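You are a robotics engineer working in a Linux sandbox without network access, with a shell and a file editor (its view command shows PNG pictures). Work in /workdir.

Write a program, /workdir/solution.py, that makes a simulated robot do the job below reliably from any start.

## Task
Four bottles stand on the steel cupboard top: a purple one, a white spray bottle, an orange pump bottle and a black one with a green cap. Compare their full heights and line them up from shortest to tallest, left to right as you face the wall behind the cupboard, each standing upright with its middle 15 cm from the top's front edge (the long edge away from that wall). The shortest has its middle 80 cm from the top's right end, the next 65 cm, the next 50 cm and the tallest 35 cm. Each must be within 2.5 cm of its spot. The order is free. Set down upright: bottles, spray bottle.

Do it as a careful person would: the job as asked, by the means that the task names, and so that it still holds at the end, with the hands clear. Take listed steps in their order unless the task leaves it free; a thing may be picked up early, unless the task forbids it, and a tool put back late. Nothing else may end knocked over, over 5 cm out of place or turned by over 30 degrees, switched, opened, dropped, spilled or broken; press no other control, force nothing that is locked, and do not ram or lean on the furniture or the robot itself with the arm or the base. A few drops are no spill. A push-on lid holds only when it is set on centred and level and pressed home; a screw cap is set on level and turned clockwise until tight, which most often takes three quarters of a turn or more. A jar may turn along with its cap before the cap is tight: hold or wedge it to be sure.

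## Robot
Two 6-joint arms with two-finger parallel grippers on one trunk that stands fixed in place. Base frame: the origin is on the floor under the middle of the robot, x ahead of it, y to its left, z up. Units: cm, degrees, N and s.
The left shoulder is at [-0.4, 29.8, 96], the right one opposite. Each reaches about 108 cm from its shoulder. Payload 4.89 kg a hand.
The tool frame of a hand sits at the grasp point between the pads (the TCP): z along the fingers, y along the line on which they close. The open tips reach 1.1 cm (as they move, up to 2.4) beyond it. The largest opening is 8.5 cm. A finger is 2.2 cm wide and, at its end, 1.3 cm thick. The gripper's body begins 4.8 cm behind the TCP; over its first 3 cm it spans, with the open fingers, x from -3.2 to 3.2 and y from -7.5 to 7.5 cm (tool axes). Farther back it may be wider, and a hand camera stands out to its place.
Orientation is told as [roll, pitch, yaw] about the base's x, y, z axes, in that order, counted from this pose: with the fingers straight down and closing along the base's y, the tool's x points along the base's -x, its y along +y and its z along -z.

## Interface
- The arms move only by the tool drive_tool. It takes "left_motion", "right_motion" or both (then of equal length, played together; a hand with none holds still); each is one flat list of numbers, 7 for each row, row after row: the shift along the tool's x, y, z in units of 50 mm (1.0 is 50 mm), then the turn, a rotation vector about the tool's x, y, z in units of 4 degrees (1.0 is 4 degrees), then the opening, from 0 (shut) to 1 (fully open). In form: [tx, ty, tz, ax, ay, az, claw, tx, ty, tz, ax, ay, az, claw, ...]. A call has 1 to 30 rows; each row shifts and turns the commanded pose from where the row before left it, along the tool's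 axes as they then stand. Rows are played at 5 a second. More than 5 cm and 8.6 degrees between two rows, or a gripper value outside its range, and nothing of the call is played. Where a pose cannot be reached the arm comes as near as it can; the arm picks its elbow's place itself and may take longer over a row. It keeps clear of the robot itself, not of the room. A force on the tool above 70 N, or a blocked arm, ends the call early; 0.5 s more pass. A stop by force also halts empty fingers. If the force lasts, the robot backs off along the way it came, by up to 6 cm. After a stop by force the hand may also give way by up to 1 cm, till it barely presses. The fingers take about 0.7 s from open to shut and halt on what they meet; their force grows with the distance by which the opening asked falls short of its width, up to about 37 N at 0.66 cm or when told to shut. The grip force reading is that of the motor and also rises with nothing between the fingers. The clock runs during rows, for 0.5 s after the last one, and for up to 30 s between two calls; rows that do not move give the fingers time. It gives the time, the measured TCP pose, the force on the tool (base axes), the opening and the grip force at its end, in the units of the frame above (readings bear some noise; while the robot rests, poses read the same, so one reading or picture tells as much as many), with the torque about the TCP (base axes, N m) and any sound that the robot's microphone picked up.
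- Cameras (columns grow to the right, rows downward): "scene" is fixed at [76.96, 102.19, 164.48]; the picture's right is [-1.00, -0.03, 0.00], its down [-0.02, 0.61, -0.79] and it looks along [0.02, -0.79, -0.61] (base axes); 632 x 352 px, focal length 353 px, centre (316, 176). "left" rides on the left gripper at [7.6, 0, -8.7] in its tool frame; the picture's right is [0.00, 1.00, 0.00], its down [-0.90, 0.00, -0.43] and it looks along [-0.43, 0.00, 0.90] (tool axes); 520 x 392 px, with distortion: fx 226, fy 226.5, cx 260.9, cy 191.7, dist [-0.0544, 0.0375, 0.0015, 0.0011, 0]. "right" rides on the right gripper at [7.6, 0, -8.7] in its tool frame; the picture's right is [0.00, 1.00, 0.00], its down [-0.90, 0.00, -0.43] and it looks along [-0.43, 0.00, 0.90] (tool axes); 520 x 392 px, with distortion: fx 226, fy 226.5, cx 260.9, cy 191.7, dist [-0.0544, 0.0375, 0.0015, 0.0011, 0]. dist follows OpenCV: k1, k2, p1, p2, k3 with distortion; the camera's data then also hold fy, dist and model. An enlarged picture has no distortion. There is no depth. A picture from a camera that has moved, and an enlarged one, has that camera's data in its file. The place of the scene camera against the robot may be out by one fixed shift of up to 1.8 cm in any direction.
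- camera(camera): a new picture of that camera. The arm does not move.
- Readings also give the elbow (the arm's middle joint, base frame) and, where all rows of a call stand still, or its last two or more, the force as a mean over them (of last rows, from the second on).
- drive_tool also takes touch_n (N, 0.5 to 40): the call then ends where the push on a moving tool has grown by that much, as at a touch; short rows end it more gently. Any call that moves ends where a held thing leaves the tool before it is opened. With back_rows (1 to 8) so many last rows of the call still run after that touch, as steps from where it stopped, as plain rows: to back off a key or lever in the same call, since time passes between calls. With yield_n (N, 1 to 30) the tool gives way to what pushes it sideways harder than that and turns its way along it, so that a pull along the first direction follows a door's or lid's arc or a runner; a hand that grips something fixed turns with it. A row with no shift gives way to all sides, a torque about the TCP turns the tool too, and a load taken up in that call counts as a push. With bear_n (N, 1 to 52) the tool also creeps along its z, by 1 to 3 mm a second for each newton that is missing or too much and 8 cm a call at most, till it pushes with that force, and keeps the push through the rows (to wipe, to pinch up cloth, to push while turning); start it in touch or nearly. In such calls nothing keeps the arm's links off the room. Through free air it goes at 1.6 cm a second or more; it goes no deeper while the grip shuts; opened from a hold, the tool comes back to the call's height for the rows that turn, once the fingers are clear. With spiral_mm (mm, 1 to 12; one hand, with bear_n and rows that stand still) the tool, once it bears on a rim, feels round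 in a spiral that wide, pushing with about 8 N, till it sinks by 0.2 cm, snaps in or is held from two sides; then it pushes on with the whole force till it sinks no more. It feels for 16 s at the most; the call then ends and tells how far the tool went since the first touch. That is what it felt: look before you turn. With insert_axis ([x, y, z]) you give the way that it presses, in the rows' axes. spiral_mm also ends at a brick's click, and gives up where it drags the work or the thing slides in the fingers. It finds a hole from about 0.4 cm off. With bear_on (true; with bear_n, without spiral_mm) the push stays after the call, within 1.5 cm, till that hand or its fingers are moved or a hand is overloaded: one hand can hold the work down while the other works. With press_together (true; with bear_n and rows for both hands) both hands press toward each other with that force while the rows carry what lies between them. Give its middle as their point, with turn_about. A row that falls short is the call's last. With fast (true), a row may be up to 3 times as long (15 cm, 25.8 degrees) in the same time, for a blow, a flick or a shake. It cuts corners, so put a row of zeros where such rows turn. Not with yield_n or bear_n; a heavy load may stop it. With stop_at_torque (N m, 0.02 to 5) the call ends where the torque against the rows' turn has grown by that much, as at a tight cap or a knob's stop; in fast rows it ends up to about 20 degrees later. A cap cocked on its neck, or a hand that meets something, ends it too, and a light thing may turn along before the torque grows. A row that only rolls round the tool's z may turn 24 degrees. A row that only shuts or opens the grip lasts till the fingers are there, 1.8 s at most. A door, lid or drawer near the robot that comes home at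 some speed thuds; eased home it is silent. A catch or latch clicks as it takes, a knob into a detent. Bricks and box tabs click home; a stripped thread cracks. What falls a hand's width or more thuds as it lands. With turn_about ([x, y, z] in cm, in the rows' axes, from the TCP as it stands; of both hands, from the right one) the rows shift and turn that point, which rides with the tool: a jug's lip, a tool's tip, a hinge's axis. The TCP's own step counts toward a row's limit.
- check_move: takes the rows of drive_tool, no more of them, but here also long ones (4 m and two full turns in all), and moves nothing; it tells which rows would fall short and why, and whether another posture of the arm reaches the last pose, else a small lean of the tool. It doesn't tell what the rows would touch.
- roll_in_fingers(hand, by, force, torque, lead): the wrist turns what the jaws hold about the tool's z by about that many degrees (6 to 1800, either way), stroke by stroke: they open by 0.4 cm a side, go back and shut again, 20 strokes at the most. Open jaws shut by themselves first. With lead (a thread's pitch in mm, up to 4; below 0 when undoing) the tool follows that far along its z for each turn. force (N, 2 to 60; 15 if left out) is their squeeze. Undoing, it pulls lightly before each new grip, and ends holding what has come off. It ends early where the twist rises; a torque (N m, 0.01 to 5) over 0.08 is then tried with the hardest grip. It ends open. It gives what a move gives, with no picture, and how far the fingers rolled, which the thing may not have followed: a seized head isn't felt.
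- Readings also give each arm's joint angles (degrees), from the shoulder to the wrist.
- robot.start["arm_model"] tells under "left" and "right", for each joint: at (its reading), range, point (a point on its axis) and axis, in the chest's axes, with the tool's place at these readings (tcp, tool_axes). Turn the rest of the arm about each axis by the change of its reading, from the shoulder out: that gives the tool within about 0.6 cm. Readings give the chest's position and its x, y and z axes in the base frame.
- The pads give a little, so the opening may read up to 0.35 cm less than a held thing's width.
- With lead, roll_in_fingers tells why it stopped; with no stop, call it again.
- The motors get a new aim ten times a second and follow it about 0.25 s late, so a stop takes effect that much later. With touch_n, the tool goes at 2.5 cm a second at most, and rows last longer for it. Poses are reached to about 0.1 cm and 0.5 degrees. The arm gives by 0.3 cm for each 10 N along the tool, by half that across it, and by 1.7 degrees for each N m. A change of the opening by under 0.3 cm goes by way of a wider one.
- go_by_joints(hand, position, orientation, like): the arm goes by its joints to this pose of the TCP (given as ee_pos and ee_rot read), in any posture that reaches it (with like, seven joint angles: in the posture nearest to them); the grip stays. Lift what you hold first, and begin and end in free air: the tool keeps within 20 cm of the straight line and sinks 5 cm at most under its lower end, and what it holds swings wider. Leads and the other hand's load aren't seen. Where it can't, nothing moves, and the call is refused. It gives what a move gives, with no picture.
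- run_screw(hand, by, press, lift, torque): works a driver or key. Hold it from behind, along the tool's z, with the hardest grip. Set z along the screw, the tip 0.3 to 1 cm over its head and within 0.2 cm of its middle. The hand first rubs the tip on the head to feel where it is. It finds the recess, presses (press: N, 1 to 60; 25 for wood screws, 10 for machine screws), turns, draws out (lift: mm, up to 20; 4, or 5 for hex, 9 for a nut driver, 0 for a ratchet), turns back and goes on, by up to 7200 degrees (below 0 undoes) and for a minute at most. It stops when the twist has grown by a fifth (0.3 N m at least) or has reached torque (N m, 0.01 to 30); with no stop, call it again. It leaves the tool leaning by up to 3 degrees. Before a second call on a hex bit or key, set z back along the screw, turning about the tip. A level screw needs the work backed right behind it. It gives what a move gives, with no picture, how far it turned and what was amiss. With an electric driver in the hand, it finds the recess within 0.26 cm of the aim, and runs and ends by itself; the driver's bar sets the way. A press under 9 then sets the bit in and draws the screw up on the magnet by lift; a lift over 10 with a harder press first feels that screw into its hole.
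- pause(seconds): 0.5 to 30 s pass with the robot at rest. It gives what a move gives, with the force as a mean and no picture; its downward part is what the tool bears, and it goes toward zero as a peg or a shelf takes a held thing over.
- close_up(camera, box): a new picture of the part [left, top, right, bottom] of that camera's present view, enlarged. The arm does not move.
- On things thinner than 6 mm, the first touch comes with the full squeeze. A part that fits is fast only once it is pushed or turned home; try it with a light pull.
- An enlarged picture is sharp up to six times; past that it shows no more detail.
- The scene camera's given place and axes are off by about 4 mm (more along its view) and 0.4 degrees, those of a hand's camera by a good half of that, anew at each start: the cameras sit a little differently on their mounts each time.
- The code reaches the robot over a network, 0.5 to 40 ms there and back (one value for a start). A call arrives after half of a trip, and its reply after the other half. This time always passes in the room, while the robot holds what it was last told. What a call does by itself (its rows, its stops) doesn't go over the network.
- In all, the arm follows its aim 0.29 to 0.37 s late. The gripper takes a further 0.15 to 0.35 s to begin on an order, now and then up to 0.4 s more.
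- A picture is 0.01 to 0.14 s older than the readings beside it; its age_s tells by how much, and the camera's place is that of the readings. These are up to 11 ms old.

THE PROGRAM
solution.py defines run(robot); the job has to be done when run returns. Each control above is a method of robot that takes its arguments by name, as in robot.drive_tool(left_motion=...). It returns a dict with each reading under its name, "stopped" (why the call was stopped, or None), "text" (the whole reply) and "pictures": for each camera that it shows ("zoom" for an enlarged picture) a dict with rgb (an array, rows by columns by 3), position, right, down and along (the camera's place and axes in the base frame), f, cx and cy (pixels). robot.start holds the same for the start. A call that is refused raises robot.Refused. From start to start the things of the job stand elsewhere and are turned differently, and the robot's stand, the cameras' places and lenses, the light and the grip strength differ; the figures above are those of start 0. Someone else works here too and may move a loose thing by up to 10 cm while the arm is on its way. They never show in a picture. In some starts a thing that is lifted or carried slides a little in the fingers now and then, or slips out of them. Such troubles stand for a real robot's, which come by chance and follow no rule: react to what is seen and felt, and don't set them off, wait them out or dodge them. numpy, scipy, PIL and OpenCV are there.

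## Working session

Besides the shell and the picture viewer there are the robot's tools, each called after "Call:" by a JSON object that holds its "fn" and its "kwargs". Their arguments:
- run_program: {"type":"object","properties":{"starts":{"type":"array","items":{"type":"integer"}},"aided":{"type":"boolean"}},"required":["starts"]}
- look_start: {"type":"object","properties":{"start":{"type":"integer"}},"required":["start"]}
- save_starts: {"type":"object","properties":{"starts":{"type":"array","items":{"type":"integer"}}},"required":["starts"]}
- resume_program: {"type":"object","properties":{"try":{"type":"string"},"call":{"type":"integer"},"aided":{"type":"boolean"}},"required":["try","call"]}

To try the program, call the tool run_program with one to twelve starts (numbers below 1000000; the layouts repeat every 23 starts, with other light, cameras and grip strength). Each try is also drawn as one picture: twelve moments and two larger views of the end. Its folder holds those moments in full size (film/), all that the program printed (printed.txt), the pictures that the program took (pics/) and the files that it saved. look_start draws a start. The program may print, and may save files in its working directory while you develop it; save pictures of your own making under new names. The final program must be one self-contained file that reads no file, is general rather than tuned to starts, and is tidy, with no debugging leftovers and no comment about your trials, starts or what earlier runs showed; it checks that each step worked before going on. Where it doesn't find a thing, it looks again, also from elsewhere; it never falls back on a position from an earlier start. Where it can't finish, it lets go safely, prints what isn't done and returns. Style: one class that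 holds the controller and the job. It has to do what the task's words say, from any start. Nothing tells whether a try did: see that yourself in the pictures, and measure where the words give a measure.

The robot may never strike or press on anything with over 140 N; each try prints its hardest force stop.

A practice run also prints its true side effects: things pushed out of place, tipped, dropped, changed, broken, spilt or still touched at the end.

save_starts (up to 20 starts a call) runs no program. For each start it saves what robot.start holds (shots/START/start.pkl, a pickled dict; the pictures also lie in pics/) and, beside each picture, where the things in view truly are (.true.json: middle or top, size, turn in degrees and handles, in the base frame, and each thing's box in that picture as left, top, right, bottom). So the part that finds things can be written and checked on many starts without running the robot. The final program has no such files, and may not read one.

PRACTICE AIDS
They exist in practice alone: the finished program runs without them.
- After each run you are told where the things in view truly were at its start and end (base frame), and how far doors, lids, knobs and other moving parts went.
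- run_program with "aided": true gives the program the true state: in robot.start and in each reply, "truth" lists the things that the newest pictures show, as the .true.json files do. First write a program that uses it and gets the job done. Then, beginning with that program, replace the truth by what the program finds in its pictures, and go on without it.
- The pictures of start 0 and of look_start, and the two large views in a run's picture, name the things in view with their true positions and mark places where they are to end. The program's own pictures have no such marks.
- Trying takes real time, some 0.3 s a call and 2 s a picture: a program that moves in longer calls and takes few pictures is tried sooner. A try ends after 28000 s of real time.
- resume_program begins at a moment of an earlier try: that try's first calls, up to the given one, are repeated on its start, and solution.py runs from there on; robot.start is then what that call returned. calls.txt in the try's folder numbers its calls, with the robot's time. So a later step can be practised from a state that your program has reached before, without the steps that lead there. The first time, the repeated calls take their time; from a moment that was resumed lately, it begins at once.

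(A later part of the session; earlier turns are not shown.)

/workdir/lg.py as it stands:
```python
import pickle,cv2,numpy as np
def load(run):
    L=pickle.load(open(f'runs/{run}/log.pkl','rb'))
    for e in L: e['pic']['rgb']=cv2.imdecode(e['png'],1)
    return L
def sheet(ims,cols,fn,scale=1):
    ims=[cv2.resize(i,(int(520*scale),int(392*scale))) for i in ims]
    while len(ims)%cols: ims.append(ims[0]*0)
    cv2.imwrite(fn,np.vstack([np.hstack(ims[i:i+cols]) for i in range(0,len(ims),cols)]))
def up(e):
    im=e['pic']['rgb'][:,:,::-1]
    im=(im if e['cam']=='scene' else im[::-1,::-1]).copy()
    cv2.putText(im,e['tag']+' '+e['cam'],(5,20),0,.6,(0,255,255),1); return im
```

```bash
cd /workdir; for d in runs/008_*; do echo == $d; grep -E '!!!|MOVE|SUMMARY|DONE|NO PLAN' $d/printed.txt | cut -c1-220; done
```

```text
== runs/008_start0
MOVE pump left 33 0.0 22.0 [69. 20.  0.]
MOVE spray right 22 0.0 22.0 [ 69. -25.   0.]
MOVE purple left 32 0.0 22.0 [ 69. -10.   0.]
MOVE black right 58 -20.0 22.0 [69.  5.  0.]
   !!! SLID black 3.6 tilt 0 stopped in row 15 (right hand): the force on the tool changed by as much as was asked; the commanded pose now lies on the row's line, as far along as the tool got
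   !!! SLID black 1.9 tilt 0 None
DONE
SUMMARY [('pump', [0.0, 0.0, 0.0], 0), ('black', [0.3, -0.1, 0.0], 0), ('purple', [0.3, -0.1, 0.0], 0), ('spray', [0.1, -0.1, 0.0], 0)]
== runs/008_start10
MOVE spray left 22 0.0 22.0 [ 69. -15.   0.]
MOVE purple left 32 0.0 22.0 [69.  0.  0.]
MOVE pump right 33 10.0 22.0 [69. 30.  0.]
MOVE black right 58 0.0 22.0 [69. 15.  0.]
DONE
SUMMARY [('pump', [0.0, -0.2, 0.0], 0), ('black', [0.1, 0.1, 0.0], 0), ('purple', [0.1, 0.0, 0.0], 0), ('spray', [0.0, 0.1, 0.0], 0)]
== runs/008_start16
MOVE pump left 33 0.0 22.0 [74. 20.  0.]
MOVE spray left 22 0.0 22.0 [ 74. -25.   0.]
   !!! SLID spray 3.6 tilt 9 stopped in row 8 (left hand): the force on the tool changed by as much as was asked; the commanded pose now lies on the row's line, as far along as the tool got
   !!! SLID spray 0.2 tilt 7 None
MOVE spray left 22 0.0 22.0 [ 74. -25.   0.]
MOVE purple left 32 0.0 22.0 [ 74. -10.   0.]
MOVE black left 32 -30.0 22.0 [74.  5.  0.]
DONE
SUMMARY [('pump', [0.1, 0.0, 0.0], 0), ('black', [0.0, 0.0, 0.0], 0), ('purple', [0.0, 0.0, 0.0], 0), ('spray', [0.0, -0.1, 9.0], 0)]
== runs/008_start17
MOVE pump left 33 -30.0 22.0 [69. 20.  0.]
MOVE black right 32 0.0 22.0 [ 69. -48.   0.]
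MOVE spray left 22 0.0 22.0 [ 69. -25.   0.]
MOVE purple left 32 0.0 15.0 [ 69. -10.   0.]
MOVE black right 32 0.0 22.0 [69.  5.  0.]
DONE
SUMMARY [('pump', [0.1, 0.1, 0.0], 0), ('black', [0.0, 0.0, 0.0], 0), ('purple', [-0.1, -0.1, 0.0], 0), ('spray', [0.0, 0.0, 0.0], 0)]
== runs/008_start2
MOVE pump right 33 20.0 22.0 [69. 25.  0.]
   !!! SLID pump 4.3 tilt 90 stopped in row 14 (right hand): the force on the tool changed by as much as was asked; the commanded pose now lies on the row's line, as far along as the tool got
   !!! FELL
SUMMARY [('pump', [8.6, -0.6, 2.0], 90), ('black', [12.5, -25.6, 0.0], 0), ('purple', [16.0, 41.8, 0.0], 0), ('spray', [20.0, 28.4, 0.0], 0)]
== runs/008_start20
MOVE pump left 33 0.0 22.0 [69. 20.  0.]
   !!! SLID pump 1.6 tilt 2 None
MOVE spray left 22 -30.0 22.0 [ 69. -25.   0.]
MOVE black left 32 -10.0 22.0 [69.  5.  0.]
MOVE purple left 45 0.0 22.0 [ 69. -10.   0.]
DONE
SUMMARY [('pump', [0.0, -0.1, 9.0], 0), ('black', [0.1, 0.0, 0.0], 0), ('purple', [-0.2, 0.0, 0.0], 0), ('spray', [-0.5, 0.2, -3.0], 0)]
== runs/008_start4
MOVE black right 32 10.0 22.0 [74. 15.  0.]
MOVE spray left 22 -30.0 22.0 [ 74. -15.   0.]
MOVE pump left 33 -10.0 22.0 [74. 30.  0.]
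MOVE purple left 45 0.0 22.0 [74.  0.  0.]
DONE
SUMMARY [('pump', [0.1, -0.2, 0.0], 0), ('black', [0.1, -0.1, 0.0], 0), ('purple', [0.1, -0.1, 0.0], 0), ('spray', [0.0, -0.2, -1.0], 0)]
== runs/008_start9
MOVE purple left 32 0.0 22.0 [ 74. -10.   0.]
MOVE black right 32 0.0 22.0 [ 74. -48.   0.]
MOVE pump right 33 0.0 15.0 [74. 20.  0.]
MOVE spray left 22 10.0 22.0 [ 74. -25.   0.]
MOVE black right 32 0.0 22.0 [74.  5.  0.]
DONE
SUMMARY [('pump', [0.1, 0.0, 0.0], 0), ('black', [0.1, -0.1, 0.0], 0), ('purple', [0.2, 0.1, 0.0], 0), ('spray', [0.1, -0.2, -6.0], 0)]
```

```bash
cd /workdir; echo == 2; grep -v '^ *$' runs/008_start2/printed.txt | cut -c1-260; echo == 16; grep -v '^ *$' runs/008_start16/printed.txt | sed -n '/MOVE spray/,/MOVE purple/p' | cut -c1-260
```

```text
== 2
MOVE pump right 33 20.0 22.0 [69. 25.  0.]
   in0      t=41.2 tcp [84.32, -25.9, 130.0] err [0.06 0.01 0.01] F [-0.2, 0.3, 0.3] T [0.0, 0.03, 0.03] gap 7.04 0.1 | rel [17.3  6.3] foot 90.0 hang 40.0 tilt 0 yaw 90.0 
   in1      t=43.5 tcp [84.22, -25.97, 114.11] err [-0.04 -0.06 -0.06] F [0.1, 0.5, 0.2] T [-0.04, -0.03, 0.0] gap 7.04 0.1 | rel [17.4  6.4] foot 90.0 hang 24.1 tilt 0 yaw 90.0 
   in2      t=46.1 tcp [96.02, -21.62, 105.93] err [-0.06 -0.01 -0.07] F [0.5, 0.6, 0.6] T [0.0, 0.04, -0.02] gap 7.04 0.0 | rel [5.6 2. ] foot 90.0 hang 15.9 tilt 0 yaw 90.0 
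   in3      t=48.4 tcp [101.58, -19.62, 102.23] err [-0.02 -0.02  0.04] F [-0.2, -0.1, -0.1] T [0.0, 0.01, -0.02] gap 7.04 0.0 | rel [0. 0.] foot 90.0 hang 12.2 tilt 0 yaw 90.0 
   shut     t=50.1 tcp [101.57, -19.65, 102.22] err [-0.03 -0.05  0.03] F [-0.7, -0.7, -0.7] T [0.03, 0.0, 0.0] gap 3.05 23.1 | rel [0.1 0. ] foot 90.0 hang 12.2 tilt 1 yaw 90.0 
   lift     t=52.6 tcp [101.61, -19.73, 105.7] err [ 0.01 -0.13  0.01] F [-0.1, -0.3, -3.4] T [0.01, 0.0, 0.02] gap 3.05 22.2 | rel [0.1 0. ] foot 93.4 hang 12.3 tilt 1 yaw 90.0 
   carry    t=52.6 tcp [101.61, -19.73, 105.7] err [ 0.01 -0.13  0.01] F [-0.1, -0.3, -3.4] T [0.01, 0.0, 0.02] gap 3.05 22.2 | rel [0.1 0. ] foot 93.5 hang 12.2 tilt 1 yaw 90.0 
   carry    t=58.4 tcp [92.55, -28.57, 105.53] err [-0.05  0.03 -0.16] F [0.1, -1.4, -1.8] T [-0.03, -0.02, 0.02] gap 3.05 22.9 | rel [0.2 0.1] foot 93.3 hang 12.2 tilt 1 yaw 90.0 
   carry    t=62.8 tcp [83.56, -27.1, 105.73] err [-0.04  0.    0.04] F [0.3, -0.2, -3.2] T [-0.03, 0.0, -0.02] gap 3.05 22.7 | rel [0.1 0.1] foot 93.5 hang 12.2 tilt 1 yaw 90.0 
   carry    t=67.2 tcp [74.6, -25.54, 105.66] err [ 0.    0.06 -0.03] F [0.8, -0.1, -2.4] T [-0.02, 0.01, -0.03] gap 3.05 23.4 | rel [0.1 0. ] foot 93.4 hang 12.3 tilt 1 yaw 90.0 
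   carry    t=71.2 tcp [71.59, -18.09, 105.71] err [-0.01  0.01  0.02] F [0.2, 0.3, -2.5] T [-0.03, 0.0, 0.0] gap 3.05 22.6 | rel [0.1 0.1] foot 93.5 hang 12.2 tilt 1 yaw 90.0 
   carry    t=75.2 tcp [68.61, -10.5, 105.66] err [ 0.01  0.1  -0.03] F [0.5, 0.0, -2.6] T [0.03, 0.02, 0.0] gap 3.05 22.9 | rel [0.1 0. ] foot 93.4 hang 12.3 tilt 1 yaw 90.0 
   carry    t=80.6 tcp [68.74, 1.22, 105.79] err [ 0.01 -0.05  0.1 ] F [0.2, 0.6, -2.1] T [-0.01, 0.02, 0.0] gap 3.05 22.5 | rel [0.2 0.1] foot 93.5 hang 12.3 tilt 1 yaw 90.0 
   carry    t=86.0 tcp [68.92, 13.14, 105.74] err [0.05 0.01 0.05] F [0.1, 0.0, -3.0] T [-0.01, -0.03, 0.02] gap 3.05 23.2 | rel [0.2 0.1] foot 93.5 hang 12.2 tilt 1 yaw 90.0 
   carry    t=91.4 tcp [69.13, 23.84, 105.87] err [ 0.14 -0.    0.18] F [-0.3, -0.1, 0.2] T [-0.01, 0.03, -0.03] gap 3.09 0.0 | rel [8.6 0.1] foot 89.4 hang 16.5 tilt 90 yaw 92.0 stopped in row 14 (right hand): the force on the tool changed by as much as
   !!! SLID pump 4.3 tilt 90 stopped in row 14 (right hand): the force on the tool changed by as much as was asked; the commanded pose now lies on the row's line, as far along as the tool got
   slid     t=92.4 tcp [69.11, 23.83, 105.85] err [ 0.12 -0.01  0.16] F [0.9, 0.2, -0.7] T [0.03, 0.02, -0.01] gap 0.0 15.9 | rel [8.5 0.6] foot 89.7 hang 16.1 tilt 90 yaw 92.0 
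   opened   t=95.6 tcp [69.11, 23.83, 105.85] err [ 0.12 -0.01  0.16] F [-0.8, -0.8, -0.1] T [-0.02, 0.03, 0.03] gap 3.98 0.1 | rel [8.5 0.6] foot 89.7 hang 16.1 tilt 90 yaw 92.0 
   !!! FELL
SUMMARY [('pump', [8.6, -0.6, 2.0], 90), ('black', [12.5, -25.6, 0.0], 0), ('purple', [16.0, 41.8, 0.0], 0), ('spray', [20.0, 28.4, 0.0], 0)]
== 16
MOVE spray left 22 0.0 22.0 [ 74. -25.   0.]
   in0      t=94.8 tcp [75.56, 30.03, 129.86] err [-0.14  0.03 -0.15] F [-0.5, -0.2, 0.6] T [0.06, -0.01, 0.0] gap 6.46 0.0 | rel [20.5 -0. ] foot 90.0 hang 39.9 tilt 0 yaw 90.0 
   in1      t=96.9 tcp [75.74, 30.08, 116.25] err [0.04 0.08 0.2 ] F [-0.6, 0.1, -0.8] T [-0.01, 0.0, 0.0] gap 6.46 0.0 | rel [20.4 -0.1] foot 90.0 hang 26.2 tilt 0 yaw 90.0 
   in2      t=99.2 tcp [89.69, 29.93, 110.6] err [ 0.08 -0.07  0.17] F [0.2, -0.5, -0.1] T [0.0, 0.02, -0.01] gap 6.46 0.2 | rel [6.4 0.1] foot 90.0 hang 20.6 tilt 0 yaw 90.0 
   in3      t=101.6 tcp [96.14, 30.01, 107.65] err [ 0.04  0.01 -0.16] F [0.5, 0.2, 0.0] T [0.04, -0.04, 0.01] gap 6.46 0.1 | rel [-0. -0.] foot 90.0 hang 17.7 tilt 0 yaw 90.0 
   rise1    t=103.6 tcp [96.01, 30.02, 108.52] err [-0.09  0.02  0.01] F [0.8, -0.4, 0.1] T [0.0, -0.02, 0.0] gap 4.33 0.1 | rel [ 0.1 -0. ] foot 90.0 hang 18.5 tilt 0 yaw 90.0 
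   rise2    t=105.0 tcp [96.02, 30.03, 109.14] err [-0.08  0.03  0.03] F [0.1, -0.5, -0.4] T [0.02, 0.03, 0.05] gap 3.71 0.1 | rel [ 0.1 -0. ] foot 90.0 hang 19.1 tilt 0 yaw 90.0 
   shut     t=106.5 tcp [96.0, 30.06, 109.19] err [-0.1   0.06  0.08] F [0.3, 2.1, 1.6] T [0.05, -0.04, 0.01] gap 3.09 31.1 | rel [ 0.1 -0.2] foot 90.0 hang 19.2 tilt 1 yaw 90.0 
   lift     t=109.0 tcp [96.06, 29.98, 112.67] err [-0.04 -0.02  0.06] F [0.3, 0.4, -8.3] T [0.01, 0.01, -0.01] gap 3.09 30.0 | rel [ 0.1 -0.2] foot 93.5 hang 19.2 tilt 1 yaw 90.0 
   carry    t=109.0 tcp [96.06, 29.98, 112.67] err [-0.04 -0.02  0.06] F [0.3, 0.4, -8.3] T [0.01, 0.01, -0.01] gap 3.09 30.0 | rel [ 0.1 -0.2] foot 93.5 hang 19.2 tilt 1 yaw 90.0 
   carry    t=115.2 tcp [82.71, 31.62, 112.59] err [ 0.11  0.12 -0.02] F [0.7, 0.9, -8.3] T [-0.04, 0.0, 0.01] gap 3.09 30.7 | rel [ 0.1 -0.2] foot 93.4 hang 19.2 tilt 1 yaw 90.0 
   carry    t=121.3 tcp [69.2, 33.0, 112.46] err [ 0.1   0.   -0.15] F [0.3, 0.7, -7.8] T [-0.02, 0.03, -0.01] gap 3.09 30.5 | rel [ 0.1 -0.2] foot 93.3 hang 19.2 tilt 0 yaw 89.0 
   carry    t=124.8 tcp [66.03, 27.14, 112.49] err [-0.07  0.14 -0.12] F [-0.5, -0.3, -7.9] T [0.02, -0.01, 0.04] gap 3.09 30.7 | rel [ 0.2 -0.2] foot 93.3 hang 19.2 tilt 0 yaw 89.0 
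   carry    t=129.8 tcp [66.04, 16.45, 112.49] err [-0.06 -0.05 -0.12] F [-0.1, -0.8, -8.0] T [-0.03, 0.02, 0.02] gap 3.09 30.9 | rel [ 0.2 -0.1] foot 93.3 hang 19.2 tilt 1 yaw 90.0 
   carry    t=134.8 tcp [66.11, 5.95, 112.38] err [ 0.01 -0.05 -0.23] F [0.6, 0.2, -7.7] T [0.0, -0.01, 0.06] gap 3.09 30.4 | rel [ 0.1 -0.2] foot 93.2 hang 19.2 tilt 1 yaw 90.0 
   carry    t=137.8 tcp [66.08, 1.1, 112.57] err [-0.02  0.   -0.04] F [-0.3, -0.5, -5.5] T [-0.16, 0.05, -0.04] gap 3.02 0.1 | rel [ 1.6 -0.3] foot 89.9 hang 22.7 tilt 9 yaw 92.0 stopped in row 8 (left hand): the force on the tool changed by as much as w
   !!! SLID spray 3.6 tilt 9 stopped in row 8 (left hand): the force on the tool changed by as much as was asked; the commanded pose now lies on the row's line, as far along as the tool got
   slid     t=138.8 tcp [66.08, 1.18, 112.51] err [-0.02  0.08 -0.1 ] F [-0.4, 0.0, 0.5] T [0.01, -0.05, 0.0] gap 0.01 23.2 | rel [ 2.3 -0.4] foot 89.8 hang 22.7 tilt 12 yaw 95.0 
   opened   t=141.8 tcp [66.09, 1.15, 112.42] err [-0.01  0.05 -0.19] F [-0.9, -1.2, -3.7] T [-0.1, 0.05, 0.0] gap 3.77 0.1 | rel [ 1.6 -0.3] foot 89.9 hang 22.5 tilt 9 yaw 94.0 
   lowered  t=146.2 tcp [67.74, 0.83, 109.12] err [0.04 0.03 0.01] F [-1.2, -0.5, 0.0] T [0.0, -0.03, 0.01] gap 3.8 0.2 | rel [-0. -0.] foot 89.9 hang 19.2 tilt 9 yaw 94.0 
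   reshut   t=147.6 tcp [67.78, 0.81, 109.12] err [0.08 0.01 0.01] F [-1.6, 1.2, -0.5] T [0.03, -0.04, 0.01] gap 3.04 29.9 | rel [-1.5 -0.2] foot 89.9 hang 19.2 tilt 3 yaw 92.0 
   lift     t=149.8 tcp [67.82, 0.68, 112.63] err [ 0.12 -0.12  0.02] F [-0.6, -0.6, -6.8] T [0.01, -0.17, 0.0] gap 3.04 30.0 | rel [-1.5 -0.2] foot 93.4 hang 19.2 tilt 3 yaw 92.0 
   carry    t=152.8 tcp [66.11, -4.58, 112.53] err [ 0.01 -0.08 -0.08] F [-0.1, -0.7, -7.6] T [-0.02, -0.12, 0.03] gap 3.04 30.1 | rel [-1.5 -0.2] foot 93.3 hang 19.2 tilt 3 yaw 92.0 
   carry    t=157.8 tcp [66.06, -15.06, 112.61] err [-0.04 -0.06 -0.  ] F [-0.3, -0.4, -7.5] T [0.01, -0.13, 0.02] gap 3.04 30.7 | rel [-1.6 -0.2] foot 93.4 hang 19.2 tilt 3 yaw 92.0 
   carry    t=163.6 tcp [74.18, -24.98, 112.44] err [ 0.18  0.02 -0.17] F [0.2, -0.5, -7.9] T [-0.01, -0.23, 0.02] gap 3.05 28.6 | rel [-2.1 -0.3] foot 93.1 hang 19.3 tilt 7 yaw 94.0 
   !!! SLID spray 0.2 tilt 7 None
   slid     t=164.6 tcp [74.19, -24.97, 112.42] err [ 0.19  0.03 -0.19] F [-0.3, 0.2, -7.2] T [0.0, -0.22, -0.03] gap 3.05 28.5 | rel [-2.1 -0.3] foot 93.0 hang 19.4 tilt 7 yaw 94.0 
   landed   t=167.6 tcp [73.97, -24.98, 109.21] err [-0.03  0.02  0.1 ] F [-0.7, 0.3, -7.0] T [-0.01, -0.22, -0.01] gap 3.05 28.3 | rel [-1.9 -0.3] foot 93.0 hang 16.2 tilt 7 yaw 94.0 
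   opened   t=170.2 tcp [73.97, -24.99, 109.18] err [-0.03  0.01  0.07] F [-1.1, -0.5, -1.2] T [-0.03, -0.03, 0.04] gap 3.79 0.1 | rel [-2.1 -0.1] foot 89.8 hang 19.4 tilt 7 yaw 95.0 
   lowered  t=172.1 tcp [71.81, -25.02, 109.12] err [-0.09  0.08  0.01] F [-0.5, -0.4, 0.4] T [-0.03, -0.02, 0.0] gap 3.79 0.1 | rel [ 0.1 -0.1] foot 89.8 hang 19.3 tilt 7 yaw 95.0 
   reshut   t=173.4 tcp [71.8, -25.05, 109.11] err [-0.1   0.05 -0.  ] F [-0.2, -1.7, -1.3] T [-0.07, -0.05, 0.03] gap 3.03 30.2 | rel [-1.4 -0.2] foot 90.0 hang 19.1 tilt 1 yaw 96.0 
   down     t=174.5 tcp [71.78, -25.07, 109.11] err [-0.12  0.03  0.  ] F [-0.3, -0.6, 0.7] T [-0.03, -0.16, 0.01] gap 3.03 30.3 | rel [-1.4 -0.3] foot 90.0 hang 19.1 tilt 1 yaw 96.0 stopped in row 3 (left hand): the force on the tool changed by as much as w
   out      t=182.3 tcp [53.55, -25.05, 116.13] err [-0.05 -0.05  0.08] F [0.5, -0.5, 0.3] T [-0.01, -0.01, 0.0] gap 6.42 0.0 | rel [16.7 -0.6] foot 90.0 hang 26.1 tilt 0 yaw 99.0 
MOVE spray left 22 0.0 22.0 [ 74. -25.   0.]
   in0      t=201.4 tcp [49.69, -25.51, 129.97] err [-0.11  0.09 -0.04] F [0.4, 0.5, -0.3] T [0.03, -0.02, 0.02] gap 6.5 0.1 | rel [20.5 -0.1] foot 90.0 hang 40.0 tilt 0 yaw 99.0 
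   in1      t=203.6 tcp [50.01, -25.49, 116.22] err [0.21 0.11 0.17] F [-0.3, 0.0, -0.3] T [0.01, 0.01, 0.02] gap 6.5 0.0 | rel [20.2 -0.1] foot 90.0 hang 26.2 tilt 0 yaw 99.0 
   in2      t=205.9 tcp [63.71, -25.69, 110.51] err [ 0.   -0.09  0.08] F [-0.9, 0.5, -0.3] T [0.02, 0.01, 0.03] gap 6.5 0.0 | rel [6.5 0.1] foot 90.0 hang 20.5 tilt 0 yaw 99.0 
   in3      t=208.2 tcp [70.15, -25.56, 107.77] err [-0.05  0.04 -0.04] F [0.0, 0.0, -0.6] T [0.0, 0.01, 0.02] gap 6.5 0.0 | rel [ 0. -0.] foot 90.0 hang 17.8 tilt 0 yaw 99.0 
   rise1    t=211.0 tcp [70.15, -25.53, 108.37] err [-0.05  0.07 -0.14] F [0.6, 0.1, 0.3] T [0.01, 0.02, 0.0] gap 4.35 0.0 | rel [ 0.  -0.1] foot 90.0 hang 18.4 tilt 0 yaw 99.0 
   rise2    t=213.3 tcp [70.22, -25.61, 109.08] err [ 0.02 -0.01 -0.03] F [0.5, 0.2, -0.5] T [0.04, 0.03, -0.01] gap 3.72 0.1 | rel [-0.  0.] foot 90.0 hang 19.1 tilt 0 yaw 99.0 
   shut     t=214.6 tcp [70.22, -25.57, 109.13] err [0.02 0.03 0.02] F [0.4, 1.2, 1.9] T [0.03, -0.05, -0.02] gap 3.05 31.2 | rel [ 0.1 -0.2] foot 90.0 hang 19.1 tilt 1 yaw 99.0 
   lift     t=216.7 tcp [70.17, -25.71, 112.63] err [-0.03 -0.11  0.02] F [0.2, -0.5, -8.1] T [0.03, 0.01, -0.01] gap 3.05 30.8 | rel [ 0.  -0.2] foot 93.5 hang 19.1 tilt 1 yaw 99.0 
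   carry    t=216.7 tcp [70.17, -25.71, 112.63] err [-0.03 -0.11  0.02] F [0.2, -0.5, -8.1] T [0.03, 0.01, -0.01] gap 3.05 30.8 | rel [ 0.  -0.2] foot 93.5 hang 19.1 tilt 1 yaw 99.0 
   carry    t=219.1 tcp [74.14, -25.01, 112.51] err [ 0.14 -0.01 -0.1 ] F [0.4, 0.1, -8.0] T [-0.04, 0.0, 0.01] gap 3.05 30.8 | rel [-0.  -0.2] foot 93.4 hang 19.1 tilt 1 yaw 99.0 
   down     t=222.2 tcp [73.98, -25.07, 109.12] err [-0.02 -0.07  0.  ] F [0.6, 0.5, -6.6] T [0.05, -0.11, 0.04] gap 3.05 30.2 | rel [ 0.  -0.2] foot 90.0 hang 19.1 tilt 1 yaw 99.0 stopped in row 13 (left hand): the force on the tool changed by as much as 
   out      t=230.0 tcp [53.58, -25.11, 115.94] err [-0.02 -0.11 -0.11] F [-0.3, 0.4, 0.3] T [0.01, 0.03, 0.03] gap 6.46 0.1 | rel [20.4  0. ] foot 90.0 hang 25.9 tilt 0 yaw 99.0 
MOVE purple left 32 0.0 22.0 [ 74. -10.   0.]
```

```bash
cd /workdir; echo == 10; grep -v '^ *$' runs/008_start10/printed.txt | cut -c1-260 | grep -nE 'MOVE|force|stopped' | head -30; ls runs/008_start10; grep -n -i -E 'force|stop' runs/008_start10/calls.txt | head; head -12 runs/008_start10/calls.txt | cut -c1-200
```

```text
== 10
1:MOVE spray left 22 0.0 22.0 [ 69. -15.   0.]
13:   down     t=65.8 tcp [69.04, -14.96, 109.21] err [0.04 0.04 0.  ] F [-0.6, -0.2, -7.6] T [-0.09, -0.04, 0.01] gap 3.04 26.6 | rel [-0.  -0.1] foot 90.0 hang 19.2 tilt 1 yaw 90.0 stopped in row 13 (left hand): the force on the tool changed by as much as 
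15:MOVE purple left 32 0.0 22.0 [69.  0.  0.]
27:   down     t=132.1 tcp [69.03, 0.05, 111.58] err [0.03 0.05 0.  ] F [0.0, -0.3, -4.3] T [0.01, -0.01, 0.0] gap 3.5 27.1 | rel [ 0.2 -0. ] foot 90.0 hang 21.6 tilt 0 yaw 90.0 stopped in row 13 (left hand): the force on the tool changed by as much as 
29:MOVE pump right 33 10.0 22.0 [69. 30.  0.]
45:   down     t=216.3 tcp [69.08, 29.89, 102.05] err [ 0.08 -0.11  0.  ] F [-0.7, 1.0, -2.2] T [0.01, -0.01, 0.0] gap 3.0 27.2 | rel [ 0.  -0.1] foot 90.0 hang 12.0 tilt 1 yaw 90.0 stopped in row 13 (right hand): the force on the tool changed by as much as
47:MOVE black right 58 0.0 22.0 [69. 15.  0.]
63:   down     t=286.6 tcp [68.93, 15.09, 109.07] err [-0.07  0.09  0.  ] F [-1.2, 0.3, -4.0] T [0.0, 0.03, 0.03] gap 3.04 26.7 | rel [0.2 0. ] foot 90.0 hang 19.1 tilt 0 yaw -123.0 stopped in row 13 (right hand): the force on the tool changed by as much as
calls.txt
film
film.png
log.pkl
pics
printed.txt
solution.py
1 1.9 s drive_tool
2 4.8 s drive_tool
3 5.8 s pause
4 5.8 s camera
5 8.1 s drive_tool
6 9.1 s pause
7 9.1 s camera
8 11.2 s drive_tool
9 13.2 s drive_tool
10 15.6 s drive_tool
11 16.6 s pause
12 16.6 s camera
```

```bash
cd /workdir; grep -v '^ *$' runs/008_start10/printed.txt | cut -c1-200 ; python3 -c "
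import lg,numpy as np
L=lg.load('008_start10')
for e in L[:8]: print(e['tag'],e['cam'],np.round(e['pose'][e['cam']],1) if e['cam']!='scene' else '')
import pickle
s=pickle.load(open('shots/10/start.pkl','rb'))
print({k:v for k,v in s.items() if 'ee' in k or 'joint' in k})
"
```

```text
MOVE spray left 22 0.0 22.0 [ 69. -15.   0.]
   in0      t=39.0 tcp [65.82, -5.38, 130.16] err [ 0.02 -0.18  0.15] F [0.3, -0.4, -0.3] T [-0.02, -0.03, 0.0] gap 6.47 0.0 | rel [20.4  0.2] foot 90.0 hang 40.2 tilt 0 yaw 90.0 
   in1      t=41.1 tcp [65.66, -5.12, 116.05] err [-0.14  0.08 -0.  ] F [-0.3, 0.7, 0.2] T [0.02, -0.02, 0.0] gap 6.47 0.1 | rel [20.5 -0.1] foot 90.0 hang 26.0 tilt 0 yaw 90.0 
   in2      t=43.4 tcp [79.61, -5.18, 110.62] err [-0.1   0.02  0.19] F [-0.3, 0.3, -0.8] T [0.01, 0.01, 0.0] gap 6.47 0.0 | rel [ 6.6 -0. ] foot 90.0 hang 20.6 tilt 0 yaw 90.0 
   in3      t=45.7 tcp [86.11, -5.05, 107.74] err [-0.09  0.15 -0.07] F [0.3, -0.6, 0.3] T [0.0, -0.04, -0.01] gap 6.47 0.1 | rel [ 0.1 -0.2] foot 90.0 hang 17.7 tilt 0 yaw 90.0 
   rise1    t=47.4 tcp [86.22, -5.2, 108.55] err [0.02 0.   0.04] F [-0.7, 0.7, 0.3] T [0.02, 0.01, -0.01] gap 4.29 0.1 | rel [-0.  0.] foot 90.0 hang 18.5 tilt 0 yaw 90.0 
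   rise2    t=50.0 tcp [86.24, -5.24, 109.09] err [ 0.04 -0.04 -0.02] F [-0.8, 0.4, 0.5] T [0.0, 0.0, 0.0] gap 3.74 0.2 | rel [-0.  0.] foot 90.0 hang 19.1 tilt 0 yaw 90.0 
   shut     t=51.2 tcp [86.22, -5.21, 109.2] err [ 0.02 -0.01  0.09] F [-0.5, 1.9, 2.7] T [0.0, -0.01, -0.01] gap 3.04 27.0 | rel [-0.  -0.2] foot 90.0 hang 19.2 tilt 1 yaw 90.0 
   lift     t=53.3 tcp [86.32, -5.05, 112.49] err [ 0.12  0.15 -0.12] F [0.2, 0.5, -8.0] T [-0.02, 0.02, 0.01] gap 3.04 27.3 | rel [-0.  -0.2] foot 93.2 hang 19.3 tilt 1 yaw 90.0 
   carry    t=53.3 tcp [86.32, -5.05, 112.49] err [ 0.12  0.15 -0.12] F [0.2, 0.5, -8.0] T [-0.02, 0.02, 0.01] gap 3.04 27.3 | rel [-0.  -0.2] foot 93.3 hang 19.2 tilt 1 yaw 90.0 
   carry    t=58.0 tcp [77.7, -10.23, 112.63] err [ 0.1  -0.13  0.02] F [-0.6, 0.4, -7.5] T [0.03, 0.01, 0.0] gap 3.04 27.4 | rel [ 0.  -0.2] foot 93.4 hang 19.2 tilt 1 yaw 90.0 
   carry    t=62.7 tcp [69.09, -15.08, 112.65] err [ 0.09 -0.08  0.04] F [-0.5, 0.1, -8.6] T [0.01, 0.03, -0.01] gap 3.04 26.5 | rel [ 0.  -0.2] foot 93.4 hang 19.2 tilt 1 yaw 90.0 
   down     t=65.8 tcp [69.04, -14.96, 109.21] err [0.04 0.04 0.  ] F [-0.6, -0.2, -7.6] T [-0.09, -0.04, 0.01] gap 3.04 26.6 | rel [-0.  -0.1] foot 90.0 hang 19.2 tilt 1 yaw 90.0 stopped in row 13 (l
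   out      t=73.5 tcp [48.6, -14.87, 116.08] err [-0.    0.13  0.03] F [-0.7, 0.8, -0.6] T [0.0, -0.01, 0.01] gap 6.44 0.1 | rel [20.4 -0. ] foot 90.0 hang 26.1 tilt 0 yaw 90.0 
MOVE purple left 32 0.0 22.0 [69.  0.  0.]
   in0      t=96.2 tcp [59.62, 48.93, 129.96] err [-0.12 -0.17 -0.05] F [1.1, 0.0, 0.7] T [0.02, 0.01, -0.04] gap 7.52 0.0 | rel [18.8  0.2] foot 90.0 hang 40.0 tilt 0 yaw 90.0 
   in1      t=97.8 tcp [59.68, 49.0, 123.14] err [-0.06 -0.1  -0.03] F [-0.3, -0.8, -0.5] T [-0.02, 0.01, 0.01] gap 7.52 0.0 | rel [18.7  0.1] foot 90.0 hang 33.1 tilt 0 yaw 90.0 
   in2      t=100.2 tcp [72.54, 48.98, 115.19] err [ 0.08 -0.12 -0.03] F [-0.2, -0.6, 0.6] T [0.0, 0.0, 0.02] gap 7.52 0.0 | rel [5.9 0.1] foot 90.0 hang 25.2 tilt 0 yaw 90.0 
   in3      t=102.4 tcp [78.22, 49.18, 111.47] err [-0.18  0.08 -0.04] F [-0.5, 1.0, -0.3] T [0.0, -0.01, -0.02] gap 7.52 0.0 | rel [ 0.2 -0.1] foot 90.0 hang 21.5 tilt 0 yaw 90.0 
   shut     t=103.9 tcp [78.25, 49.18, 111.56] err [-0.15  0.08  0.05] F [-0.5, -0.7, 0.2] T [0.01, -0.04, -0.02] gap 3.5 26.7 | rel [0.2 0. ] foot 90.0 hang 21.6 tilt 0 yaw 90.0 
   lift     t=106.0 tcp [78.5, 49.08, 114.95] err [ 0.1  -0.02 -0.06] F [0.0, 0.1, -4.5] T [0.01, 0.04, -0.04] gap 3.5 27.4 | rel [ 0.2 -0.1] foot 93.4 hang 21.5 tilt 0 yaw 90.0 
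   carry    t=106.0 tcp [78.5, 49.08, 114.95] err [ 0.1  -0.02 -0.06] F [0.0, 0.1, -4.5] T [0.01, 0.04, -0.04] gap 3.5 27.4 | rel [ 0.2 -0.1] foot 93.4 hang 21.5 tilt 0 yaw 90.0 
   carry    t=111.8 tcp [75.92, 36.79, 115.05] err [-0.13 -0.04  0.04] F [-0.1, -0.6, -5.0] T [-0.01, -0.01, 0.04] gap 3.5 27.0 | rel [0.2 0. ] foot 93.5 hang 21.5 tilt 0 yaw 90.0 
   carry    t=117.5 tcp [73.78, 24.42, 115.0] err [ 0.08 -0.13 -0.01] F [0.5, -1.1, -5.3] T [0.02, -0.03, 0.02] gap 3.5 26.9 | rel [ 0.1 -0. ] foot 93.4 hang 21.6 tilt 0 yaw 90.0 
   carry    t=123.3 tcp [71.31, 12.38, 114.83] err [-0.04  0.11 -0.18] F [0.0, -1.1, -5.7] T [-0.01, -0.02, 0.0] gap 3.5 27.3 | rel [0.2 0. ] foot 93.2 hang 21.6 tilt 0 yaw 90.0 
   carry    t=129.1 tcp [69.03, -0.2, 114.77] err [ 0.03 -0.2  -0.24] F [0.3, -0.1, -5.6] T [-0.01, 0.03, -0.01] gap 3.5 27.1 | rel [0.2 0. ] foot 93.2 hang 21.6 tilt 0 yaw 90.0 
   down     t=132.1 tcp [69.03, 0.05, 111.58] err [0.03 0.05 0.  ] F [0.0, -0.3, -4.3] T [0.01, -0.01, 0.0] gap 3.5 27.1 | rel [ 0.2 -0. ] foot 90.0 hang 21.6 tilt 0 yaw 90.0 stopped in row 13 (left h
   out      t=136.9 tcp [50.32, 0.03, 123.12] err [-0.02  0.03 -0.05] F [1.0, -0.1, 0.0] T [0.0, -0.02, 0.02] gap 7.55 0.0 | rel [18.8 -0. ] foot 90.0 hang 33.1 tilt 0 yaw 90.0 
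MOVE pump right 33 10.0 22.0 [69. 30.  0.]
   in0      t=156.6 tcp [81.69, -28.56, 129.98] err [ 0.06 -0.16 -0.03] F [-0.8, 0.1, 0.5] T [0.0, -0.01, 0.04] gap 7.03 0.1 | rel [18.1  3.4] foot 90.0 hang 40.0 tilt 0 yaw 90.0 
   in1      t=158.9 tcp [81.72, -28.4, 114.32] err [0.09 0.   0.13] F [0.2, -0.4, 1.3] T [-0.01, -0.03, 0.02] gap 7.03 0.0 | rel [18.1  3.2] foot 90.0 hang 24.3 tilt 0 yaw 90.0 
   in2      t=161.2 tcp [94.02, -26.26, 106.0] err [ 0.   -0.04 -0.02] F [0.3, -0.7, 0.1] T [-0.03, 0.02, -0.04] gap 7.03 0.0 | rel [5.8 1.1] foot 90.0 hang 16.0 tilt 0 yaw 90.0 
   in3      t=163.5 tcp [99.74, -25.12, 102.03] err [-0.06  0.08 -0.18] F [-0.2, -0.2, 0.4] T [-0.05, 0.01, -0.02] gap 7.03 0.0 | rel [ 0.1 -0.1] foot 90.0 hang 12.0 tilt 0 yaw 90.0 
   shut     t=165.0 tcp [99.75, -25.14, 102.01] err [-0.05  0.06 -0.2 ] F [-0.5, -0.4, -0.5] T [0.05, -0.01, -0.01] gap 3.0 27.1 | rel [ 0.  -0.1] foot 90.0 hang 12.0 tilt 0 yaw 90.0 
   lift     t=167.4 tcp [99.85, -25.22, 105.67] err [ 0.05 -0.02 -0.04] F [-0.5, -0.2, -3.3] T [-0.05, -0.01, 0.01] gap 3.0 26.9 | rel [ 0.1 -0.1] foot 93.6 hang 12.1 tilt 0 yaw 90.0 
   carry    t=167.4 tcp [99.85, -25.22, 105.67] err [ 0.05 -0.02 -0.04] F [-0.5, -0.2, -3.3] T [-0.05, -0.01, 0.01] gap 3.0 26.9 | rel [ 0.1 -0.1] foot 93.6 hang 12.1 tilt 0 yaw 90.0 
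   carry    t=173.7 tcp [86.48, -28.22, 105.65] err [ 0.18 -0.02 -0.06] F [0.4, -0.4, -2.6] T [0.04, 0.04, -0.01] gap 3.0 26.9 | rel [ 0.  -0.1] foot 93.6 hang 12.1 tilt 1 yaw 90.0 
   carry    t=180.0 tcp [72.74, -31.12, 105.76] err [-0.06  0.08  0.05] F [0.3, 0.8, -2.6] T [0.05, 0.0, -0.01] gap 3.0 26.6 | rel [ 0.1 -0.1] foot 93.7 hang 12.1 tilt 1 yaw 90.0 
   carry    t=186.1 tcp [60.86, -25.25, 105.66] err [ 0.06 -0.05 -0.05] F [0.1, -0.1, -3.0] T [-0.01, 0.0, -0.01] gap 3.0 27.2 | rel [ 0.  -0.1] foot 93.6 hang 12.1 tilt 1 yaw 90.0 
   carry    t=191.4 tcp [60.81, -14.01, 105.66] err [ 0.01 -0.06 -0.05] F [0.1, 0.0, -2.3] T [-0.01, -0.03, -0.01] gap 3.0 26.6 | rel [0.1 0. ] foot 93.6 hang 12.1 tilt 0 yaw 90.0 
   carry    t=196.6 tcp [60.92, -2.6, 105.67] err [ 0.12  0.1  -0.04] F [-1.1, -0.3, -3.4] T [0.0, 0.01, -0.02] gap 3.0 27.0 | rel [0.1 0. ] foot 93.6 hang 12.1 tilt 0 yaw 90.0 
   carry    t=201.9 tcp [60.88, 8.52, 105.72] err [ 0.08 -0.03  0.01] F [-0.4, -0.5, -2.4] T [0.0, -0.01, -0.03] gap 3.0 26.4 | rel [ 0. -0.] foot 93.7 hang 12.0 tilt 1 yaw 90.0 
   carry    t=207.2 tcp [60.76, 19.84, 105.64] err [-0.04  0.04 -0.07] F [-0.1, 0.8, -2.8] T [-0.02, -0.03, -0.02] gap 3.0 26.4 | rel [ 0. -0.] foot 93.6 hang 12.0 tilt 0 yaw 90.0 
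   carry    t=213.2 tcp [69.1, 29.8, 105.67] err [ 0.1  -0.2  -0.04] F [0.0, -0.3, -2.6] T [0.0, 0.02, -0.02] gap 3.0 27.0 | rel [0.1 0. ] foot 93.6 hang 12.1 tilt 0 yaw 90.0 
   down     t=216.3 tcp [69.08, 29.89, 102.05] err [ 0.08 -0.11  0.  ] F [-0.7, 1.0, -2.2] T [0.01, -0.01, 0.0] gap 3.0 27.2 | rel [ 0.  -0.1] foot 90.0 hang 12.0 tilt 1 yaw 90.0 stopped in row 13 (ri
   out      t=221.3 tcp [50.72, 26.89, 114.06] err [-0.11  0.09 -0.13] F [-0.6, -0.5, -0.7] T [0.02, -0.01, 0.02] gap 7.0 0.1 | rel [18.3  2.9] foot 90.0 hang 24.1 tilt 0 yaw 90.0 
MOVE black right 58 0.0 22.0 [69. 15.  0.]
   in0      t=239.5 tcp [84.53, -42.42, 130.16] err [-0.11 -0.12  0.15] F [-0.4, 0.2, 0.1] T [-0.03, 0.06, 0.0] gap 7.49 0.1 | rel [11.8  0.1] foot 90.0 hang 40.2 tilt 0 yaw -124.0 
   in1      t=240.8 tcp [84.51, -42.44, 127.59] err [-0.13 -0.14  0.02] F [-0.5, -0.4, 0.6] T [0.0, 0.01, -0.01] gap 7.49 0.1 | rel [11.8  0.1] foot 90.0 hang 37.6 tilt 0 yaw -124.0 
   in2      t=243.1 tcp [92.52, -42.49, 114.83] err [-0.07 -0.19 -0.02] F [-0.1, 0.0, -1.2] T [-0.02, 0.0, 0.01] gap 7.49 0.0 | rel [3.8 0.2] foot 90.0 hang 24.8 tilt 0 yaw -124.0 
   in3      t=245.4 tcp [96.1, -42.4, 109.06] err [-0.2  -0.1   0.15] F [-0.3, 0.2, 0.5] T [-0.01, -0.03, -0.01] gap 7.49 0.1 | rel [0.2 0.1] foot 90.0 hang 19.1 tilt 0 yaw -124.0 
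   shut     t=247.1 tcp [96.1, -42.38, 109.06] err [-0.2  -0.08  0.15] F [0.6, 1.9, 0.7] T [0.03, -0.01, 0.0] gap 3.04 26.8 | rel [0.2 0.1] foot 90.0 hang 19.1 tilt 0 yaw -124.0 
   lift     t=249.5 tcp [96.19, -42.4, 112.53] err [-0.11 -0.1   0.12] F [0.2, 0.0, -5.8] T [0.01, 0.01, 0.0] gap 3.04 27.0 | rel [0.2 0. ] foot 93.5 hang 19.0 tilt 0 yaw -124.0 
   carry    t=249.5 tcp [96.19, -42.4, 112.53] err [-0.11 -0.1   0.12] F [0.2, 0.0, -5.8] T [0.01, 0.01, 0.0] gap 3.04 27.0 | rel [0.2 0. ] foot 93.5 hang 19.0 tilt 0 yaw -124.0 
   carry    t=253.3 tcp [91.88, -36.34, 112.34] err [ 0.08 -0.04 -0.07] F [0.3, -0.4, -5.0] T [0.01, -0.02, 0.01] gap 3.04 26.8 | rel [ 0.2 -0.1] foot 93.3 hang 19.0 tilt 0 yaw -144.0 
   carry    t=257.1 tcp [87.23, -30.3, 112.32] err [-0.07 -0.   -0.09] F [0.7, -0.1, -5.8] T [0.0, 0.0, -0.01] gap 3.04 26.2 | rel [ 0.2 -0.1] foot 93.3 hang 19.0 tilt 0 yaw -164.0 
   carry    t=262.0 tcp [87.31, -19.9, 112.32] err [ 0.01 -0.1  -0.09] F [-0.5, -1.3, -4.9] T [0.03, 0.03, 0.0] gap 3.04 26.8 | rel [ 0.2 -0.1] foot 93.3 hang 19.0 tilt 0 yaw -164.0 
   carry    t=266.9 tcp [87.34, -9.23, 112.43] err [0.04 0.07 0.02] F [0.0, 0.0, -5.8] T [0.02, 0.06, 0.02] gap 3.04 27.2 | rel [ 0.2 -0.1] foot 93.3 hang 19.1 tilt 0 yaw -164.0 
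   carry    t=271.3 tcp [87.31, -0.38, 112.36] err [ 0.01 -0.08 -0.05] F [-0.6, -0.7, -6.2] T [0.0, 0.01, -0.02] gap 3.04 26.4 | rel [ 0.2 -0.1] foot 93.3 hang 19.1 tilt 0 yaw -144.0 
   carry    t=275.0 tcp [82.66, 5.88, 112.48] err [-0.14  0.18  0.07] F [0.6, 0.3, -5.3] T [-0.02, 0.0, 0.0] gap 3.04 27.0 | rel [ 0.1 -0.1] foot 93.4 hang 19.1 tilt 0 yaw -138.0 
   carry    t=278.8 tcp [78.41, 11.63, 112.32] err [ 0.11 -0.07 -0.09] F [1.2, -0.1, -5.2] T [-0.02, 0.01, -0.02] gap 3.04 26.0 | rel [ 0.2 -0. ] foot 93.2 hang 19.1 tilt 0 yaw -134.0 
   carry    t=283.6 tcp [69.01, 15.03, 112.42] err [0.01 0.03 0.01] F [0.0, 0.9, -4.4] T [0.03, 0.0, 0.0] gap 3.04 26.7 | rel [ 0.2 -0. ] foot 93.3 hang 19.1 tilt 0 yaw -124.0 
   down     t=286.6 tcp [68.93, 15.09, 109.07] err [-0.07  0.09  0.  ] F [-1.2, 0.3, -4.0] T [0.0, 0.03, 0.03] gap 3.04 26.7 | rel [0.2 0. ] foot 90.0 hang 19.1 tilt 0 yaw -123.0 stopped in row 13 (ri
   out      t=291.6 tcp [57.25, 14.91, 127.5] err [-0.09 -0.09 -0.07] F [0.6, 0.4, 0.4] T [-0.04, -0.03, 0.03] gap 7.49 0.1 | rel [11.8  0.2] foot 90.0 hang 37.5 tilt 0 yaw -123.0 
DONE
SUMMARY [('pump', [0.0, -0.2, 0.0], 0), ('black', [0.1, 0.1, 0.0], 0), ('purple', [0.1, 0.0, 0.0], 0), ('spray', [0.0, 0.1, 0.0], 0)]
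edge0 left [ 66.6  40.6 134.8  94.6  -0.2   8.5]
edge1 left [ 52.   30.  138.   80.    0.    8.5]
edge0 right [ 6.660e+01 -4.060e+01  1.349e+02  9.430e+01  1.000e-01  8.500e+00]
edge1 right [ 52.  -30.  138.   80.    0.    8.5]
survey left [ 46.   22.  130.   48.    0.    8.5]
survey right [ 46.  -22.  130.   48.    0.    8.5]
survey scene 
in0:spray left [ 65.8  -5.2 130.   22.    0.    6.4]
{'left_ee_pos': [44.31, 16.86, 122.21], 'left_ee_rot': [0.0, 0.0, 0.0], 'left_joint angles': [16.2, -6.1, 0.0, 84.1, 78.0, 90.0, 16.2], 'right_ee_pos': [54.72, -25.58, 118.72], 'right_ee_rot': [0.0, 0.0, 0.0], 'right_joint angles': [3.5, 0.9, 0.0, 82.6, 83.5, 90.0, 3.5]}
```

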